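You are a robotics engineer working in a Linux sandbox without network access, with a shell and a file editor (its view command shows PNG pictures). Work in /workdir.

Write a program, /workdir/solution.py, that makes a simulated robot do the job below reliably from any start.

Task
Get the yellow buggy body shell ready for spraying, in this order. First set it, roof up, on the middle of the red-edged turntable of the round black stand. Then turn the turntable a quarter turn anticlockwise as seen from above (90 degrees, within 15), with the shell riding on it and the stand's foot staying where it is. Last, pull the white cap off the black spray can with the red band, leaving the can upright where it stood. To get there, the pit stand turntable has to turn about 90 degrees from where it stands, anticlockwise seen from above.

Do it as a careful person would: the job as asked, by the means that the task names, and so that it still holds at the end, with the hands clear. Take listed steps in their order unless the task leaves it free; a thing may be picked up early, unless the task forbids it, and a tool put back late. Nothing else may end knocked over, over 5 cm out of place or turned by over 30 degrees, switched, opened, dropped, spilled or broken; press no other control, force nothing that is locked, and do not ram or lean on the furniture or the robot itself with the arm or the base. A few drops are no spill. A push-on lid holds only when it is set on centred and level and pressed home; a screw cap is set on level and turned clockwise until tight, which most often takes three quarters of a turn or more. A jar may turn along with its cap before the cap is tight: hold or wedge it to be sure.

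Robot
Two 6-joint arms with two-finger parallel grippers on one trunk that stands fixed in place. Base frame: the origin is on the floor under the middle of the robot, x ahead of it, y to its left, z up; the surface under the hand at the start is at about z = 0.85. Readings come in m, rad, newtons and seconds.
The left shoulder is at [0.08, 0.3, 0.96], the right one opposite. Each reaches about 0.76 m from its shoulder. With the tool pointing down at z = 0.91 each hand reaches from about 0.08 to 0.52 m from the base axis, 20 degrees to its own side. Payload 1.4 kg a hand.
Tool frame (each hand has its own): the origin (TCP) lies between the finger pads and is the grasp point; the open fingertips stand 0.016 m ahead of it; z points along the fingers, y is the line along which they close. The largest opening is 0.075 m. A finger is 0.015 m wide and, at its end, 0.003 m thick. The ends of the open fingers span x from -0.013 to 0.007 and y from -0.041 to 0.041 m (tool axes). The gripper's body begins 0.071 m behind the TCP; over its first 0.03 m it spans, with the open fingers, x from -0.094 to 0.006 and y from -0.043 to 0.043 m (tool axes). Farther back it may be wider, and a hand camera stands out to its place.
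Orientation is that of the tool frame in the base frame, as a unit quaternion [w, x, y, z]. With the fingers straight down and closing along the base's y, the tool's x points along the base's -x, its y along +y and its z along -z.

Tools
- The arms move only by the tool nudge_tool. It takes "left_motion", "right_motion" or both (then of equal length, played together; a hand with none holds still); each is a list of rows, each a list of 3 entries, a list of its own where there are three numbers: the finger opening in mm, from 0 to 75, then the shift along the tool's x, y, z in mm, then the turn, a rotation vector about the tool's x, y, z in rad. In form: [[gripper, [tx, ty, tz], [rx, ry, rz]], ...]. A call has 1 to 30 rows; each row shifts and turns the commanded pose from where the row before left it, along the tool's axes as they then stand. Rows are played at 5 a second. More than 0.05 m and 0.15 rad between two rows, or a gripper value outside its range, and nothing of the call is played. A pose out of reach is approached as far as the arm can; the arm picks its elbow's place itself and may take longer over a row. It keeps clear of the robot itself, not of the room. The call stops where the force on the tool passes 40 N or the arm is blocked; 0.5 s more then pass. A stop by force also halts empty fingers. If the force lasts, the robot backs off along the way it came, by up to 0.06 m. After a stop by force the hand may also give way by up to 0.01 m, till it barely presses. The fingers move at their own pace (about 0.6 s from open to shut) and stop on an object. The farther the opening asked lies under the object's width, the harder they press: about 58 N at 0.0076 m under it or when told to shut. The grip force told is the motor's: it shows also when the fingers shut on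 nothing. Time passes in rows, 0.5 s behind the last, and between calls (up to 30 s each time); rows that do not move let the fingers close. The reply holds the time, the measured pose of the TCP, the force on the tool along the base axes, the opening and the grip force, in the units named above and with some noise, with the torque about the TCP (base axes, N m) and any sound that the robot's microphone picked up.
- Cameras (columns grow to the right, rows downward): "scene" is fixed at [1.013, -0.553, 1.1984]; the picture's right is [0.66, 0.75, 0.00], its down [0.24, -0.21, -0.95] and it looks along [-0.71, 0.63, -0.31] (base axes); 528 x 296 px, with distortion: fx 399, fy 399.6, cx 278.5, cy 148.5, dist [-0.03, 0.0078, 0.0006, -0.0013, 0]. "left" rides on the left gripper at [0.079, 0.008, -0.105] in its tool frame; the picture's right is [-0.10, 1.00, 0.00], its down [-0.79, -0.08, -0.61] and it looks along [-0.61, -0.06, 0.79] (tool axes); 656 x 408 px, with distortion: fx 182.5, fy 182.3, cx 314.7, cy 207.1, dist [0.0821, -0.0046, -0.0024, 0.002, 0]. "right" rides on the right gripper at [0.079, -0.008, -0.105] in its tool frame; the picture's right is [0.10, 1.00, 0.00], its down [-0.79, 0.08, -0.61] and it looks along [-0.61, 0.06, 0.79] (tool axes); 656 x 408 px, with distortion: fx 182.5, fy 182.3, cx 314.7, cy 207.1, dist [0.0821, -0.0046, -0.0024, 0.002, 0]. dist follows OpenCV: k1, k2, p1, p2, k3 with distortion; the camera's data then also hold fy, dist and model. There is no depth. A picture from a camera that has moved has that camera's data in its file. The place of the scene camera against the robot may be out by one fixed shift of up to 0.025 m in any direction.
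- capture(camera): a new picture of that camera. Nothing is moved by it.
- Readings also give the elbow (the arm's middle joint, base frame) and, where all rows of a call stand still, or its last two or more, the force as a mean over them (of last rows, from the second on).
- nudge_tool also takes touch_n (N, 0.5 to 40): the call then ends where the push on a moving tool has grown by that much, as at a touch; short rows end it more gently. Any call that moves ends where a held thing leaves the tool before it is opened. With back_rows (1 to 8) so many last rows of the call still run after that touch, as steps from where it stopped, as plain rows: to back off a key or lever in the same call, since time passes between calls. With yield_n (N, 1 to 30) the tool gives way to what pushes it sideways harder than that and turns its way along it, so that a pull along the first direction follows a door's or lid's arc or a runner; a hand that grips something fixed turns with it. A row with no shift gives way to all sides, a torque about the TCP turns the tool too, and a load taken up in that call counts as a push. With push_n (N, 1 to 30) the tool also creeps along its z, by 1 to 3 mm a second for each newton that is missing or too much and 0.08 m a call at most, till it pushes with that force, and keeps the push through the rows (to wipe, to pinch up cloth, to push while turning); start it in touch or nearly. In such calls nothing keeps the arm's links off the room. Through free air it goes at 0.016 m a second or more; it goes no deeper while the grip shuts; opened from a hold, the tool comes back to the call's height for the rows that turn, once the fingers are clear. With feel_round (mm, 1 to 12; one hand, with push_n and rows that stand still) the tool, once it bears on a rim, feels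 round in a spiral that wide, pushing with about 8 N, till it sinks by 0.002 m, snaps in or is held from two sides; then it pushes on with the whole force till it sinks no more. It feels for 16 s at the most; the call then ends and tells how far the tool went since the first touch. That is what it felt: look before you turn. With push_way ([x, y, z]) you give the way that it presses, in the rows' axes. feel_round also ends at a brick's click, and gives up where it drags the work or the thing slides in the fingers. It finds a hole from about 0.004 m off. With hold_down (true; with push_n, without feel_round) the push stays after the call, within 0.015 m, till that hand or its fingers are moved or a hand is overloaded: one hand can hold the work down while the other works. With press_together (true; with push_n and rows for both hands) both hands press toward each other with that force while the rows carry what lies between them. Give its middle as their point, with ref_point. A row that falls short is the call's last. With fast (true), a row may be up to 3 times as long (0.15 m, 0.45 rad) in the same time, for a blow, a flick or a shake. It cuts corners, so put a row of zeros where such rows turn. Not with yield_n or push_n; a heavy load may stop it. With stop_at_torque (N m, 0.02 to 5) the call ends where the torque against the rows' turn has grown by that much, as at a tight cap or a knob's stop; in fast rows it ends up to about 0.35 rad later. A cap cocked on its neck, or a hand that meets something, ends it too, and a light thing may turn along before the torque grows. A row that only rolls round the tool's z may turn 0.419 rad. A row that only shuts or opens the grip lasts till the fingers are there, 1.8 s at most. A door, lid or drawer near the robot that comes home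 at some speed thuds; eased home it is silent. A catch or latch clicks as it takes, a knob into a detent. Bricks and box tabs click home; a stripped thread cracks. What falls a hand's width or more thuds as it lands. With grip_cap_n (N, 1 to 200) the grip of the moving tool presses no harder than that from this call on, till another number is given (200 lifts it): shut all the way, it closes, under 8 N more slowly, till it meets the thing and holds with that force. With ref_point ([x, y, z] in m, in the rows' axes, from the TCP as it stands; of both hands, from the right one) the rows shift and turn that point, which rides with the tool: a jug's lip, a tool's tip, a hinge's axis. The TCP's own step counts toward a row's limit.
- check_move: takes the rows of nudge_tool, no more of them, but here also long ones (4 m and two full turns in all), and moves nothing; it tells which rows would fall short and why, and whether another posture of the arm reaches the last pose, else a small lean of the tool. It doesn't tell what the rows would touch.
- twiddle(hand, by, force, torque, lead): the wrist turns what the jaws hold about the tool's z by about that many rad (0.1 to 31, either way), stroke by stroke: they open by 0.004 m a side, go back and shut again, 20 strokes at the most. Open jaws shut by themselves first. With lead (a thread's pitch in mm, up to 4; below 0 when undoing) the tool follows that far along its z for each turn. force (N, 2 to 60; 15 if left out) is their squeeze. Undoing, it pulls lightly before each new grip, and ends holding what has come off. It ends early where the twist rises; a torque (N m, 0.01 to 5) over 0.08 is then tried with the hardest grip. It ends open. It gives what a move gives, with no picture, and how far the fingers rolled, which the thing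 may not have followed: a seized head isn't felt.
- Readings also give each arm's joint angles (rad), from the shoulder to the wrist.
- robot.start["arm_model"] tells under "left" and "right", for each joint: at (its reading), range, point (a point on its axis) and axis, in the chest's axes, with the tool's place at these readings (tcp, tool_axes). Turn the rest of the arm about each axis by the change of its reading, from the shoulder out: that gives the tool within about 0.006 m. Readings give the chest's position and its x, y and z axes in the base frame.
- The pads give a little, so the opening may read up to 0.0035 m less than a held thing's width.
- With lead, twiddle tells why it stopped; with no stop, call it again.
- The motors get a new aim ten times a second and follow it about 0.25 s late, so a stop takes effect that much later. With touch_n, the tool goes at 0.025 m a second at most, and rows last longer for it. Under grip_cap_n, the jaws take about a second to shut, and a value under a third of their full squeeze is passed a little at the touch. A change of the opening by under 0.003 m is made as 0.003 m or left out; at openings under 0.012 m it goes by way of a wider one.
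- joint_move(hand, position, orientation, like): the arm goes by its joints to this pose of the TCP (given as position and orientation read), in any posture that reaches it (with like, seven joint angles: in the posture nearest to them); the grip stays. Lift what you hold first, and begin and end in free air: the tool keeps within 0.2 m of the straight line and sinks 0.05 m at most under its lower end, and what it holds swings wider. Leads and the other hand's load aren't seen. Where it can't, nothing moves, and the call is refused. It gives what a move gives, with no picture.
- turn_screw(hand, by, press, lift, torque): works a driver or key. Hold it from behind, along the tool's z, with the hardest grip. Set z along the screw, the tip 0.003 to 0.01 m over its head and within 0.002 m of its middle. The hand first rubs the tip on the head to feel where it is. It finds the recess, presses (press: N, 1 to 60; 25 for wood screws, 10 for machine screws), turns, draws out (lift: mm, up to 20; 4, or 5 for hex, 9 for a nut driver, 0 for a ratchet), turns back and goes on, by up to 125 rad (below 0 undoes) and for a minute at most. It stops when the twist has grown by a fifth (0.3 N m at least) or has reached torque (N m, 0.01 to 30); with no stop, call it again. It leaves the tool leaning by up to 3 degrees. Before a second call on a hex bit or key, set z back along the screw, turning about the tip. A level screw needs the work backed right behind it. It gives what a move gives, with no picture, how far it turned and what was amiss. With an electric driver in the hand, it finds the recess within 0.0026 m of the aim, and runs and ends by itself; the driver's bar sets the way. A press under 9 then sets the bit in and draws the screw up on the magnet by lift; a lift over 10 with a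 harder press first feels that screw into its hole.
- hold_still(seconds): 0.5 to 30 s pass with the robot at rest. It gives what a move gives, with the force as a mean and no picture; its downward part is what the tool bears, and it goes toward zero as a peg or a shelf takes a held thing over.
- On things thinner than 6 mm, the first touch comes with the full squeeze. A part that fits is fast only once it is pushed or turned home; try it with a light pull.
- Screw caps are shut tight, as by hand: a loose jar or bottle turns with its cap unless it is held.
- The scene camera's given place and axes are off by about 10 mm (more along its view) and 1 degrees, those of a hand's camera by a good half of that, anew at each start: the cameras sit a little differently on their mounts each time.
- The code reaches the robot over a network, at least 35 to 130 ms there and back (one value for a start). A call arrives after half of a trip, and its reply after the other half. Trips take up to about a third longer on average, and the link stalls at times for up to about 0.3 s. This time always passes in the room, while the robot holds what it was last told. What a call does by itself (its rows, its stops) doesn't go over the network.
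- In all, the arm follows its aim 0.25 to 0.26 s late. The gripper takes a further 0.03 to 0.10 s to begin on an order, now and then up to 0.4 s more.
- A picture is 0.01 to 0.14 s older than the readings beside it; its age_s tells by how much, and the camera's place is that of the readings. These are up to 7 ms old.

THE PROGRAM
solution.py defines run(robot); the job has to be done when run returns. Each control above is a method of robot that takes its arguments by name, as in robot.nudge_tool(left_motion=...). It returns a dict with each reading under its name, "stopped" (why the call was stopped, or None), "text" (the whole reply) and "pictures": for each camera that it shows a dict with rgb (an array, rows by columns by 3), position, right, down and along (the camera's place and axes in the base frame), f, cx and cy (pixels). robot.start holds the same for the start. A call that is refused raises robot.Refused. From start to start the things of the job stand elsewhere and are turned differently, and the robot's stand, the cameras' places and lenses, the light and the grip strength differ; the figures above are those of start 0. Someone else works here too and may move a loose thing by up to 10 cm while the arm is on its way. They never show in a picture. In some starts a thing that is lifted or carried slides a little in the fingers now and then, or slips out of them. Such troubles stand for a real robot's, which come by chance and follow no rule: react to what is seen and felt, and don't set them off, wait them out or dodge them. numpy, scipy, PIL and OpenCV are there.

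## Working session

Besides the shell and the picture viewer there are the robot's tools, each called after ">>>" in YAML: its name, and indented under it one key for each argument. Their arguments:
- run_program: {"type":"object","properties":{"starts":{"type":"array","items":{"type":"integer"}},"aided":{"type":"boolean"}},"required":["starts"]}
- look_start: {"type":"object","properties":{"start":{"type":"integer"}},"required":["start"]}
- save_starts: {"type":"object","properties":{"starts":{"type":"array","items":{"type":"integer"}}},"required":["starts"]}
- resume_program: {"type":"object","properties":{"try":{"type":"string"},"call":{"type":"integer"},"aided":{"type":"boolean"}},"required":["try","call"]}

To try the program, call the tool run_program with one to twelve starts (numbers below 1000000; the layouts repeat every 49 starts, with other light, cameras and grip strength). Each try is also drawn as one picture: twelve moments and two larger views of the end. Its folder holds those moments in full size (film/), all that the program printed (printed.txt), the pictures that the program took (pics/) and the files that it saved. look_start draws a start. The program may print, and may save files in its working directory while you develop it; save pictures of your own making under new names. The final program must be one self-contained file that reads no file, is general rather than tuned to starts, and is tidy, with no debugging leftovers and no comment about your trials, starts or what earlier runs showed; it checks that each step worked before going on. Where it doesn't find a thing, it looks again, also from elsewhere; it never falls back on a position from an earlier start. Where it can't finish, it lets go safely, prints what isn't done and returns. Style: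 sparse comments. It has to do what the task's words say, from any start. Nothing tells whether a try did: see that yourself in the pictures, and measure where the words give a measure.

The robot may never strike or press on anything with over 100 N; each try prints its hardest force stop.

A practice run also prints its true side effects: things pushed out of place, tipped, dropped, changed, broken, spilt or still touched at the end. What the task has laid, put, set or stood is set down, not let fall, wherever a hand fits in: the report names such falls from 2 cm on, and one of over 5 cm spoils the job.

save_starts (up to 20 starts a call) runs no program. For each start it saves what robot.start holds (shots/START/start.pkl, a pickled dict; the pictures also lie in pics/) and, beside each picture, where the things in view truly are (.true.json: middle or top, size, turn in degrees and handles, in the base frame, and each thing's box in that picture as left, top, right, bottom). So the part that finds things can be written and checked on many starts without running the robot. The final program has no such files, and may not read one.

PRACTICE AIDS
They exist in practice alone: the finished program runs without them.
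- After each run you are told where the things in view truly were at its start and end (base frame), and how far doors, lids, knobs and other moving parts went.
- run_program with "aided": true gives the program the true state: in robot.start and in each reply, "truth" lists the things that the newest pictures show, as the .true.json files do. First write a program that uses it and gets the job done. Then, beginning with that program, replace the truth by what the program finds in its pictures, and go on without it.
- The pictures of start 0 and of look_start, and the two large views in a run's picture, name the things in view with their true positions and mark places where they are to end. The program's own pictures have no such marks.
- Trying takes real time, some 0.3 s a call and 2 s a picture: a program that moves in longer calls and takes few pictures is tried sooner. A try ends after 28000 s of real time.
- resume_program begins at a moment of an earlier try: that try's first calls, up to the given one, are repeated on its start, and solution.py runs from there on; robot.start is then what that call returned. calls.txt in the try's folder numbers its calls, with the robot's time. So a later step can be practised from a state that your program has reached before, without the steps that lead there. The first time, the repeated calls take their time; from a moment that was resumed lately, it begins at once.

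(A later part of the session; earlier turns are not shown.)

```bash
cd /workdir && cat dev/things.py dev/bench.py
```

```text
def colours(rgb):
    """How yellow and how red each pixel is, with the picture's colour cast taken out."""
    im = cv2.GaussianBlur(rgb.astype(np.float32), (0, 0), 0.5)
    light = im.mean(2)
    plain = (light > 40) & (light < 220) & (np.ptp(im, axis=2) < 0.3 * light)
    if plain.sum() > 2000:
        im = im / np.median(im[plain] / light[plain, None], axis=0).astype(np.float32)
    r, g, b = im[..., 0], im[..., 1], im[..., 2]
    hue = (g - b) / np.maximum(r - b, 1)
    strength = (r - b) / (r + 15)
    yellow = np.clip(strength / 0.6, 0, 1) * np.clip((hue - 0.3) / 0.15, 0, 1) * np.clip((1.3 - hue) / 0.2, 0, 1)
    red = np.clip((r - np.maximum(g, b)) / (r + 15) / 0.5, 0, 1) * np.clip((0.42 - hue) / 0.15, 0, 1)
    return yellow.astype(np.float32), red.astype(np.float32)


class Sight:
    """A picture with the camera's best known pose, its colour maps and what the hand hides."""

    def __init__(self, view, pose, hidden=None, levelled=False):
        self.view, self.pose, self.levelled = view, pose, levelled
        self.yellow, self.red = colours(view.rgb)
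        self.gray = np.log(view.rgb.astype(np.float32).mean(2) + 12)
        self.hidden = np.zeros(view.size[::-1], np.uint8) if hidden is None else hidden
        pale = cv2.GaussianBlur(view.rgb.astype(np.float32), (0, 0), 0.5).min(2)
        self.white = np.clip(pale / max(np.percentile(pale[self.hidden == 0], 80), 1) - 0.6, 0, 1).astype(np.float32)

    def project(self, P):
        return self.view.project(P, self.pose)

    def cover(self, parts, T):
        self.hidden = self.hidden | cv2.dilate(paint(self.view, parts, inv(T) @ self.pose), np.ones((5, 5)))

    def shows(self, px, margin=3):
        return self.view.inside(px, margin) & (sample(self.hidden, px) == 0)

    def normals(self, P, outward):
        px = self.project(P)
        n = self.project(P + 0.001 * outward) - px
        return px, n / (np.linalg.norm(n, axis=-1, keepdims=True) + 1e-9)


# Shell, in mm: place along it (nose first), half width and height of the hull, the same of the spine and cabin.
SHELL = np.array([
    [103.5, 98, 80, 60, 45, 32, 15, 0, -20, -40, -55, -68, -76],
    [9.9, 13.9, 17.4, 23.5, 30.5, 39.5, 47.4, 49.1, 49.1, 48.4, 43.8, 35.2, 30.2],
    [3.3, 6.1, 8.2, 9.3, 11.5, 14.1, 19.1, 22.5, 21.3, 18.4, 17.0, 16.0, 16.1],
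    [4.8, 7.6, 11.5, 13.7, 16.3, 19.6, 22.3, 22.1, 22.2, 22.5, 21.5, 18.4, 16.4],
    [6.4, 8.4, 11.8, 14.5, 17.2, 22.5, 32.2, 41.6, 45.1, 39.9, 32.5, 26.8, 25.5]]).T / 1000
SIDE_WINDOW = np.array([[-32, 16.1, 41.5], [5.5, 14.5, 37.6], [9.4, 22.6, 26.8], [-28.2, 24.9, 26.9]]) / 1000
WINDSCREEN = np.array([[5.1, 11.2, 38.2], [5.1, -11.2, 38.2], [24.9, -15.6, 26.3], [24.9, 15.6, 26.3]]) / 1000
ROUNDEL = np.array([[10.9 * np.cos(a) - 17.2, 10.9 * np.sin(a), 42.9 - 0.7 * np.cos(a)] for a in np.arange(8) * np.pi / 4]) / 1000
WING_BLADE = np.array([[x, y, z + d] for x, z in ((-76.5, 27.8), (-102.6, 36.5)) for y in (-43.2, 43.2) for d in (-0.6, 0.6)]) / 1000
WING_END = np.array([[x, y, z] for x, span in ((-79.5, (25.2, 34.1)), (-103.5, (27.6, 43))) for y in (42, 43.2) for z in span]) / 1000
WING = [WING_BLADE, WING_END, WING_END * [1, -1, 1]]
WING_RIMS = np.vstack([np.linspace(P[i], P[i + k], 24) for P in WING for k in (1, 2, 4) for i in range(8) if not i & k])


def shell_skin():
    rows = np.arange(len(SHELL))
    fine = np.column_stack([np.interp(np.arange(4 * rows[-1] + 1) / 4, rows, c) for c in SHELL.T])
    a = np.linspace(0, np.pi, 25)
    return np.array([np.stack([fine[:, :1] + 0 * a, fine[:, 1 + 2 * k, None] * np.sign(np.cos(a)) * abs(np.cos(a)) ** e,
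                               fine[:, 2 + 2 * k, None] * abs(np.sin(a)) ** e], -1) for k, e in enumerate((0.574, 0.523))])


def shell_marks():
    """Points on the rims of windows and roundel, each with the rim's direction, its mark's middle and the way that it faces."""
    rims = []
    for mark in (SIDE_WINDOW, SIDE_WINDOW * [1, -1, 1], WINDSCREEN, ROUNDEL):
        facing = unit(np.cross(mark[2] - mark[0], mark[3] - mark[1]))
        places = [0.5] if mark is ROUNDEL else [0.25, 0.5, 0.75]
        for a, b in zip(mark, np.roll(mark, -1, 0)):
            rims += [[a + (b - a) * u, b - a, mark.mean(0), facing * np.sign(facing[2])] for u in places]
    return np.array(rims).transpose(1, 0, 2)


SKIN, MARKS = shell_skin(), shell_marks()
HULL, COARSE_HULL = ([SKIN[k, i:i + stride + 1:4, ::thin].reshape(-1, 3) for k in (0, 1) for i in range(0, SKIN.shape[1] - 1, stride)]
                     for stride, thin in ((4, 1), (12, 3)))


def shell_overlap(sight, S, seen):
    """Share of agreement between the yellow patch and the shell's outline at pose S."""
    C = inv(S) @ sight.pose
    body = paint(sight.view, COARSE_HULL, C)[::2, ::2] > 0
    shown = body & (sight.hidden[::2, ::2] == 0) & (paint(sight.view, WING, C)[::2, ::2] == 0)
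    return (seen & shown).sum() / max((seen | shown).sum(), 1)


def yellow_patches(sight):
    """Yellow patches, largest first, with the stripes and windows in them filled: each without and with its glare."""
    shown = sight.hidden == 0
    r, g, b = sight.view.rgb.astype(np.float32).transpose(2, 0, 1)
    strong = ((sight.yellow > 0.75) & shown & (g - b > 0.45 * (r - b))).astype(np.uint8)
    strong = cv2.dilate(cv2.morphologyEx(strong, cv2.MORPH_OPEN, np.ones((2, 2))), np.ones((7, 7)))
    _, labels, stats, _ = cv2.connectedComponentsWithStats(strong)
    for (least, spread), k in product([(0.55, 1), (0.25, 6)], 1 + np.argsort(-stats[1:, cv2.CC_STAT_AREA])[:5]):
        size = max(3, int(0.16 * np.sqrt(stats[k, cv2.CC_STAT_AREA]))) | 1
        disc = cv2.getStructuringElement(cv2.MORPH_ELLIPSE, (size, size))
        patch = (cv2.dilate((labels == k).astype(np.uint8), disc, iterations=spread) > 0) & (sight.yellow > least) & shown
        patch = binary_fill_holes(cv2.morphologyEx(patch.astype(np.uint8), cv2.MORPH_CLOSE, disc))
        if patch.sum() > 120:
            yield patch & shown


def silhouette(view, parts, P, C):
    """Those of the points P that lie on the outline of the parts, their pixels and outward normals, and the parts' mask."""
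    mask = paint(view, parts, C, zoom=2)
    rims = cv2.findContours(mask, cv2.RETR_EXTERNAL, cv2.CHAIN_APPROX_NONE)[0]
    rim = np.concatenate([c[::8, 0] for c in rims] + [np.zeros((1, 2), int)])
    soft = cv2.GaussianBlur(mask.astype(np.float32), (0, 0), 3)
    n = -np.column_stack([g[rim[:, 1], rim[:, 0]] for g in np.gradient(soft)[::-1]])
    n /= np.linalg.norm(n, axis=1, keepdims=True) + 1e-9
    px = view.project(P, C)
    k = cKDTree(px).query((rim + 0.5) / 2 - 0.5, 5)[1]
    k = k[np.arange(len(k)), (px[k] * n[:, None]).sum(-1).argmax(1)]
    return P[k], px[k], n, cv2.dilate(mask[::2, ::2], np.ones((5, 5)))


def shell_edges(sight, S, span):
    """Points of the shell's hull, marks and wing at pose S, and where the picture has their edges."""
    view, C = sight.view, inv(S) @ sight.pose
    *hull, hull_mask = silhouette(view, HULL, SKIN.reshape(-1, 3), C)
    *wing, wing_mask = silhouette(view, WING, WING_RIMS, C)
    W, along, middle, facing = MARKS
    px, look = view.project(W, C), C[:3, 3] - W
    n = (view.project(W + 0.01 * along, C) - px)[:, ::-1] * [1, -1]
    n *= np.sign(((view.project(middle, C) - px) * n).sum(1))[:, None] / (np.linalg.norm(n, axis=1, keepdims=True) + 1e-9)
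    kinds = [(*hull, sight.yellow, 0.8, (hull[0][:, 0] > -0.07) & (sample(wing_mask, hull[1]) == 0)),
             (W, px, n, sight.yellow, 0.8, ((look * facing).sum(1) > 0.4 * np.linalg.norm(look, axis=1)) & (sample(wing_mask, px) == 0)),
             (*wing, sight.white, 0, (sample(hull_mask, wing[1]) == 0) | (C[0, 3] < -0.07))]
    found = []
    for P, px, n, image, bleed, use in kinds:
        use = use & sight.shows(px, 5)
        if use.any():
            d, height = find_edges(image, px[use], n[use], span, 1.0)
            found.append((P[use], px[use] + n[use] * (d[:, None] - bleed), n[use], np.clip(height / 0.5, 0, 1) ** 2))
    return [np.concatenate(a) for a in zip(*found)]


def fit_shell(sight, S, spans=(8, 5, 4, 3), sigma=(0.01, 0.01, 0.0015, 0.008, 0.008, 0.1)):
    """Refines a pose of the shell; also gives the share of its edges that the picture bears out."""
    x = np.zeros(6)
    for span in spans:
        edges = shell_edges(sight, nudge(S, x), span)
        if not edges:
            return S, 0.0
        P, goal, n, w = edges
        x, r = fit_step(lambda x: sight.project(apply(nudge(S, x), P)), x, goal, n, w / 2, sigma, 0.4 * span)
    return nudge(S, x), ((abs(r) < 2) & (w > 0.2)).sum() / max(len(r), 30)


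def track_shell(sight, S):
    """The same from close by, where the pose at hand may be many pixels out."""
    return max((fit_shell(sight, S @ frame(p=[d, 0, 0]), (14, 9, 6, 4, 3)) for d in (-0.006, 0, 0.006)), key=lambda t: t[1])


def climb(score, x, steps, halvings):
    x, steps = np.array(x, float), np.array(steps, float)
    best = score(x)
    for _ in range(halvings):
        for _ in range(8):
            start = best
            for move in np.vstack([np.diag(steps), -np.diag(steps)]):
                s = score(x + move)
                if s > best:
                    best, x = s, x + move
            if best == start:
                break
        steps /= 2
    return best, x


def lying(x, z):
    return frame(rotz(x[2]), [x[0], x[1], z])


def find_shell(sight, z):
    """Pose of the shell lying roof up at height z (x toward its nose, origin under its middle), or None."""
    best = (1.2, None)
    for patch in yellow_patches(sight):
        c = np.median(sight.view.on_plane(np.argwhere(patch)[::5, ::-1], z + 0.018, sight.pose), axis=0)
        if best[0] > 1.6 or not (0.15 < c[0] < 0.9 and abs(c[1]) < 0.7):
            continue
        score = lambda x: shell_overlap(sight, lying(x, z), patch[::2, ::2])
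        starts = [[c[0], c[1], a] for a in np.arange(12) * np.pi / 6]
        for _, x in sorted((climb(score, x, [0.012, 0.012, 0.26], 1) for x in starts), key=lambda t: -t[0])[:4]:
            overlap, x = climb(score, x, [0.006, 0.006, 0.1], 3)
            if overlap > 0.55:
                S, share = fit_shell(sight, lying(x, z))
                if sight.shows(sight.project(apply(S, SKIN[0, :, ::24]))).mean() > 0.6:
                    best = max(best, (overlap + share, S), key=lambda t: t[0])
    return best[1]


PLATE, PLATE_Z = np.array([0.055, 0.0385]), (0.0442, 0.0482)
PAD, PAD_Z = np.array([0.052, 0.035]), 0.052
FOOT_RADIUS, FOOT_Z = 0.062, 0.007
SIDES = np.array([[1, 0], [0, 1], [-1, 0], [0, -1]])


def rectangle(half, z, places=np.linspace(-0.9, 0.9, 9)):
    """Points round a level rectangle, their outward directions and the directions of its sides."""
    u = np.asarray(places)[None, :, None]
    run = SIDES[:, ::-1] * [-1, 1]
    lift = lambda a: np.column_stack([a.reshape(-1, 2), np.zeros(4 * u.size)])
    return lift((SIDES[:, None] + u * run[:, None]) * half) + UP * z, lift(SIDES[:, None] + 0 * u), lift(run[:, None] + 0 * u)


def circle(radius, z, count=48):
    a = np.arange(count) * 2 * np.pi / count
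    out = np.column_stack([np.cos(a), np.sin(a), 0 * a])
    return out * radius + UP * z, out, np.cross(UP, out)


def edge_set(sight, T, shape, toward=None):
    """Pixels of a model edge and its normals in the picture, signed by a direction of the model."""
    P, out, run = shape
    px, t = sight.normals(apply(T, P), run @ T[:3, :3].T)
    n = t[:, ::-1] * [1, -1]
    way = sight.normals(apply(T, P), (out if toward is None else toward + 0 * out) @ T[:3, :3].T)[1]
    return px, n * np.sign((n * way).sum(1))[:, None]


def facing(sight, T, shape):
    look = apply(inv(T), sight.pose[:3, 3]) - shape[0]
    return (look * shape[1]).sum(1) / np.linalg.norm(look[:, :2], axis=1)


def fit_edges(sight, T, features, sigma, spans):
    """Fits a model given as features(T, span) -> [(shape, toward, search, which points)]; tells which points hold."""
    x = np.zeros(6)
    for span in spans:
        found = []
        for k, (shape, toward, search, use) in enumerate(features(nudge(T, x), span)):
            px, n = edge_set(sight, nudge(T, x), shape, toward)
            use = use & sight.shows(px)
            if use.any():
                d, clear = search(px[use], n[use], span)
                found.append((shape[0][use], px[use] + n[use] * d[:, None], n[use], np.clip(clear, 0, 1) ** 2, np.full(use.sum(), k)))
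        if not found:
            return T, np.zeros(0, bool), np.zeros(0, int)
        P, goal, n, w, kind = (np.concatenate(a) for a in zip(*found))
        x, r = fit_step(lambda x: sight.project(apply(nudge(T, x), P)), x, goal, n, w / 2, sigma, 0.4 * span)
    return nudge(T, x), (abs(r) < 1.5) & (w > 0.15), kind


def fit_stand(sight, T, spans=(5, 4, 3, 3)):
    """Refines the stand's pose (x along the turntable); counts the points borne out, and due, on its red edge and foot."""
    low, high, pad = rectangle(PLATE, PLATE_Z[0]), rectangle(PAD, PLATE_Z[1]), rectangle(PAD, PAD_Z)
    foot, crown = circle(FOOT_RADIUS, 0), circle(FOOT_RADIUS, FOOT_Z)
    red, dark = partial(find_edges, sight.red / 0.4), partial(find_edges, -sight.gray / 0.8)

    def features(T, span):
        near = facing(sight, T, low) > 0.15
        plate = paint(sight.view, [np.vstack([rectangle(PLATE + 0.006, z)[0] for z in (PLATE_Z[0], PAD_Z)])], inv(T) @ sight.pose)
        free = lambda shape: sample(plate, sight.project(apply(T, shape[0]))) == 0
        return [(low, None, red, near), (high, UP, red, near), (foot, None, dark, (facing(sight, T, foot) > 0.1) & free(foot)),
                (crown, UP, dark, (facing(sight, T, crown) > 0.3) & free(crown)), (pad, None, dark, facing(sight, T, pad) < -0.15)]

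    T, good, kind = fit_edges(sight, T, features, (0.01, 0.01, 0.001, 0.005, 0.005, 0.1), spans)
    return T, np.array([[good[m].sum(), m.sum()] for m in (kind < 2, kind == 2)])


def plan_view(sight, image, z, x, y):
    X, Y = np.meshgrid(x, y, indexing="ij")
    return sample(image * (sight.hidden == 0), sight.project(np.dstack([X, Y, np.full_like(X, z)])))


def peaks(score, count, gap):
    score = score.copy()
    for _ in range(count):
        i, j = np.unravel_index(score.argmax(), score.shape)
        yield i, j
        score[max(0, i - gap):i + gap, max(0, j - gap):j + gap] = -np.inf


def stand_score(sight, T, counts):
    def redness(shape, use=True):
        px = sight.project(apply(T, shape[0]))
        return sample(sight.red, px[sight.shows(px) & use]).sum() / max(np.sum(sight.shows(px) & use), 1)

    beyond = rectangle(PLATE, np.mean(PLATE_Z), [-1.3, -1.18, 1.18, 1.3])
    stray = redness(beyond, facing(sight, T, beyond) > 0.15) + sum(redness(rectangle(PAD * k, PAD_Z)) for k in (0.3, 0.55, 0.8))
    return (counts[:, 0] / np.maximum(counts[:, 1], [24, 14])).sum() - 1.5 * stray


def find_stand(sight):
    """Pose of the stand (x along its bare turntable, origin under its middle), or None."""
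    res = 0.002
    x, y = np.arange(0.2, 0.9, res), np.arange(-0.45, 0.45, res)
    red = plan_view(sight, sight.red, TABLE + np.mean(PLATE_Z), x, y)
    X, Y = np.meshgrid(*[np.arange(-40, 41) * res] * 2, indexing="ij")
    angles = np.arange(24) * np.pi / 24
    maps = []
    for a in angles:
        out = np.maximum(abs(X * np.cos(a) + Y * np.sin(a)) - PLATE[0], abs(Y * np.cos(a) - X * np.sin(a)) - PLATE[1])
        ring, beside = abs(out) < 0.003, (abs(out) > 0.009) & (out < 0.018)
        maps.append(cv2.filter2D(red, -1, (ring / ring.sum() - 1.5 * beside / beside.sum()).astype(np.float32), borderType=cv2.BORDER_CONSTANT))
    maps = np.array(maps)
    best = (1.0, None)
    for i, j in peaks(maps.max(0), 10, 6):
        T = lying([x[i], y[j], angles[maps[:, i, j].argmax()]], TABLE)
        corner = np.sign(apply(inv(T), sight.pose[:3, 3])[:2])
        for guess in (T, T @ lying([*corner * (PLATE - PLATE[::-1]), np.pi / 2], 0)):
            fit = fit_stand(sight, guess)
            best = max(best, (stand_score(sight, *fit), fit[0]), key=lambda t: t[0])
    return best[1]


CAN_RADIUS, BODY_RADIUS = 0.033, 0.0323
BAND_Z, CAP_Z = (0.1335, 0.1442), (0.147, 0.199)


def can_side(sight, T, sign, low, high, count=8):
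    """Points on one side of the can's outline between two heights."""
    eye, radius = apply(inv(T), sight.pose[:3, 3])[:2], CAN_RADIUS if low > CAP_Z[0] else BODY_RADIUS
    out = rotz(sign * np.arccos(min(radius / np.linalg.norm(eye), 0.99))) @ unit([*eye, 0])
    return out * radius + np.outer(np.linspace(low, high, count), UP), np.tile(out, (count, 1)), np.tile(UP, (count, 1))


def fit_can(sight, T, lean=0.005, spans=(6, 4, 3), capped=True):
    """Refines the can's pose; also tells whether the picture bears it out."""
    band, foot = circle(BODY_RADIUS, BAND_Z[1]), circle(BODY_RADIUS, 0.0042)
    red, dark = partial(find_edges, sight.red / 0.4), partial(find_edges, -sight.gray / 1.2)
    line = partial(find_line, np.log(sight.view.rgb.astype(np.float32) + 20) / 0.5)
    stretches = [(0.012, 0.045), (0.05, 0.085), (0.09, 0.125), (0.153, 0.19)][:3 + capped]
    middle = frame(p=BAND_Z[0] * UP)

    def features(M, span):
        T = M @ inv(middle)
        found = [(band, UP, red, facing(sight, T, band) > 0.25), (foot, None, dark, facing(sight, T, foot) > 0.4)]
        found += [(can_side(sight, T, s, BAND_Z[0] + 0.001, BAND_Z[1] - 0.002), None, red, True) for s in (1, -1)]
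        if span < 2:  # a wider search would catch the edges of the label
            found += [(can_side(sight, T, s, *z), None, line, True) for z in stretches for s in (1, -1)]
        return [((shape[0] - middle[:3, 3], *shape[1:]), *rest) for shape, *rest in found]

    M, good, kind = fit_edges(sight, T @ middle, features, (0.01, 0.01, 0.2 * lean + 0.001, lean, lean, 1e-4), (*spans, 1.5, 1.5))
    T = M @ inv(middle)
    cap = circle(CAN_RADIUS, np.mean(CAP_Z))
    px = sight.project(apply(T, cap[0][facing(sight, T, cap) > 0.5]))
    colour = np.median(sample(sight.view.rgb, px), axis=0)
    white = colour.min() > max(50, 0.65 * colour.max())
    counts = np.bincount(kind[good], minlength=12)
    sides = np.maximum(counts[2:4], counts[10:12])
    return T, bool((white or not capped) and counts[0] >= 8 and sides.min() >= 3 and counts[2:4].max() >= 3 and counts[1:].sum() >= 22)


def find_can(sight, capped=True):
    """Pose of the upright can (origin under its middle), or None."""
    x, y = np.arange(0.2, 0.85, 0.003), np.arange(-0.45, 0.5, 0.003)
    C = np.dstack([*np.meshgrid(x, y, indexing="ij"), np.full((len(x), len(y)), TABLE)])
    to = (sight.pose[:3, 3] - C) * [1, 1, 0]
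    far = np.linalg.norm(to, axis=-1, keepdims=True)
    to /= far + 1e-9
    side = np.cross(UP, to)
    red = sight.red * (sight.hidden == 0)
    at = lambda a, r, z: sample(red, sight.project(C + r * (np.cos(a) * to + np.sin(a) * side) + UP * z))
    score = sum(at(a, CAN_RADIUS, BAND_Z[1] - 0.003) + at(a, CAN_RADIUS, BAND_Z[0] + 0.003)
                - at(a, CAN_RADIUS, BAND_Z[1] + 0.006) - at(a, CAN_RADIUS, 0.1) for a in np.linspace(-1.1, 1.1, 5)) / 10
    score -= sum(at(s * 1.45, CAN_RADIUS + 0.005, np.mean(BAND_Z)) for s in (1, -1)) / 4
    score[far[..., 0] < 0.06] = 0
    for i, j in peaks(score, 6, 4):
        if score[i, j] > 0.3:
            T, sure = fit_can(sight, frame(p=C[i, j]), capped=capped)
            band = sight.project(apply(T, circle(CAN_RADIUS + 0.002, BAND_Z[0])[0]))
            if sure and sight.shows(band).all():
                return T
    return None
WALL_SPACE = 0.21
CAP_HEIGHT = CAP_Z[1] - CAP_Z[0]
WING_POINTS = np.array(list(product(np.linspace(-0.1035, -0.077, 5), np.linspace(-0.0435, 0.0435, 15), (0.026, 0.035, 0.043))))
SHELL_TREE = cKDTree(np.vstack([SKIN.reshape(-1, 3), WING_POINTS]))
OUTLINES = {
    "shell": np.vstack([SKIN[0, ::3, ::24].reshape(-1, 3), SKIN[1, ::6, 12], WING_POINTS[WING_POINTS[:, 2] != 0.035][::3], *WING[1:]]),
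    "stand": np.vstack([circle(FOOT_RADIUS, 0, 16)[0], rectangle(PLATE, PAD_Z, [-1, 0, 1])[0]]),
    "can": np.vstack([circle(CAN_RADIUS, z, 12)[0] for z in np.linspace(0, CAP_Z[1], 6)]),
    "cap": np.vstack([circle(CAN_RADIUS, z, 16)[0] for z in (0, CAP_HEIGHT)])}


def beyond(*overshoots):
    """Signed distance from a solid, given how far points lie beyond each of its bounds."""
    d = np.array(overshoots)
    return np.sqrt((np.maximum(d, 0) ** 2).sum(0)) + np.minimum(d.max(0), 0)


def from_post(P, radius, top):
    return beyond(np.hypot(P[..., 0], P[..., 1]) - radius, P[..., 2] - top)


def from_plate(P):
    return beyond(abs(P[..., 0]) - PLATE[0], abs(P[..., 1]) - PLATE[1], abs(P[..., 2] - PAD_Z + 0.005) - 0.005)


def from_foot(P):
    return np.minimum(from_post(P, FOOT_RADIUS, 0.012), from_post(P, 0.022, PLATE_Z[0]))


def from_shell(P):
    d = beyond(abs(P[:, 0]) - 0.104, abs(P[:, 1]) - 0.05, abs(P[:, 2] - 0.023) - 0.023)
    near = d < 0.045
    d[near] = SHELL_TREE.query(P[near])[0]
    return d


SHAPES = {"shell": from_shell, "stand": lambda P: np.minimum(from_foot(P), from_plate(P)), "foot": from_foot,
          "can": partial(from_post, radius=CAN_RADIUS, top=CAP_Z[1]), "cap": partial(from_post, radius=CAN_RADIUS, top=CAP_HEIGHT)}


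def outline(name, T):
    P = apply(T, OUTLINES[name])
    return np.column_stack([P, np.zeros(len(P))])


def ball_gap(A, B):
    return (cdist(A[:, :3], B[:, :3]) - A[:, 3:] - B[:, 3]).min()


class Bench:
    """What is known of the bench: the poses of the things on it and where its mat lies bare."""

    def __init__(self):
        self.things, self.eyes = {}, {}
        self.x, self.y = np.arange(0.2, 0.9, CELL), np.arange(-0.75, 0.65, CELL)
        self.cells = grid(self.x, self.y)
        self.bare = np.zeros(self.cells.shape[:2], bool)
        self.left_end = 0.3

    def changed(self, **changes):
        """A bench like this one, with other poses for some things, or None to leave them out."""
        other = copy(self)
        other.things = {name: T for name, T in {**self.things, **changes}.items() if T is not None}
        return other

    def note(self, sight, keep=True):
        if not sight.levelled:
            return
        shown = sample(sight.hidden, sight.project(self.cells)) == 0
        bare = weave(sight.view, sight.pose, self.cells, shown, 0.006)[1] > 0.8
        bare = cv2.morphologyEx(bare.astype(np.uint8), cv2.MORPH_OPEN, np.ones((7, 7))) > 0
        self.left_end = self.y[bare.any(0)].max(initial=self.left_end)
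        if keep:
            self.bare |= bare

    def footprint(self, name, margin, shadow=False):
        """Cells of the mat under a thing, with a margin; and those that it hid from the last look at it."""
        P = apply(self.things[name], OUTLINES[name])
        if shadow:
            eye = self.eyes[name]
            P = np.vstack([P, P + (P - eye) * np.minimum((P[:, 2:] - TABLE) / np.maximum(eye[2] - P[:, 2:], 1e-3), 0.4)])
        px = (P[:, 1::-1] - [self.y[0], self.x[0]]) / CELL
        mask = cv2.fillConvexPoly(np.zeros(self.bare.shape, np.uint8), cv2.convexHull(px.round().astype(np.int32)), 1)
        return cv2.distanceTransform(1 - mask, cv2.DIST_L2, 3) * CELL <= margin

    def free_depth(self, *lifted):
        """Gives a function for how deep points lie within free mat; the places of the lifted things count as free."""
        free = self.bare.copy()
        for name in lifted:
            free |= self.footprint(name, 0.016, shadow=name == "shell")
        for name in self.things.keys() - set(lifted):
            free &= ~self.footprint(name, 0)
        free = cv2.morphologyEx(free.astype(np.uint8), cv2.MORPH_CLOSE, np.ones((3, 3)))
        depth = cv2.distanceTransform(np.pad(free[1:-1, 1:-1], 1), cv2.DIST_L2, 3) * CELL
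        return lambda P: sample(depth, (P[..., 1::-1] - [self.y[0], self.x[0]]) / CELL)

    def things_gap(self, balls, **changes):
        """Least distance of the balls from the things."""
        return min([(SHAPES[name](apply(inv(T), balls[:, :3])) - balls[:, 3]).min()
                    for name, T in self.changed(**changes).things.items()], default=1.0)

    def gap(self, balls, **changes):
        """The same with the bench top and the wall beyond the bench's left end."""
        bounds = np.minimum(balls[:, 2] - TABLE, self.left_end + WALL_SPACE - balls[:, 1])
        return min((bounds - balls[:, 3]).min(), self.things_gap(balls, **changes))
```

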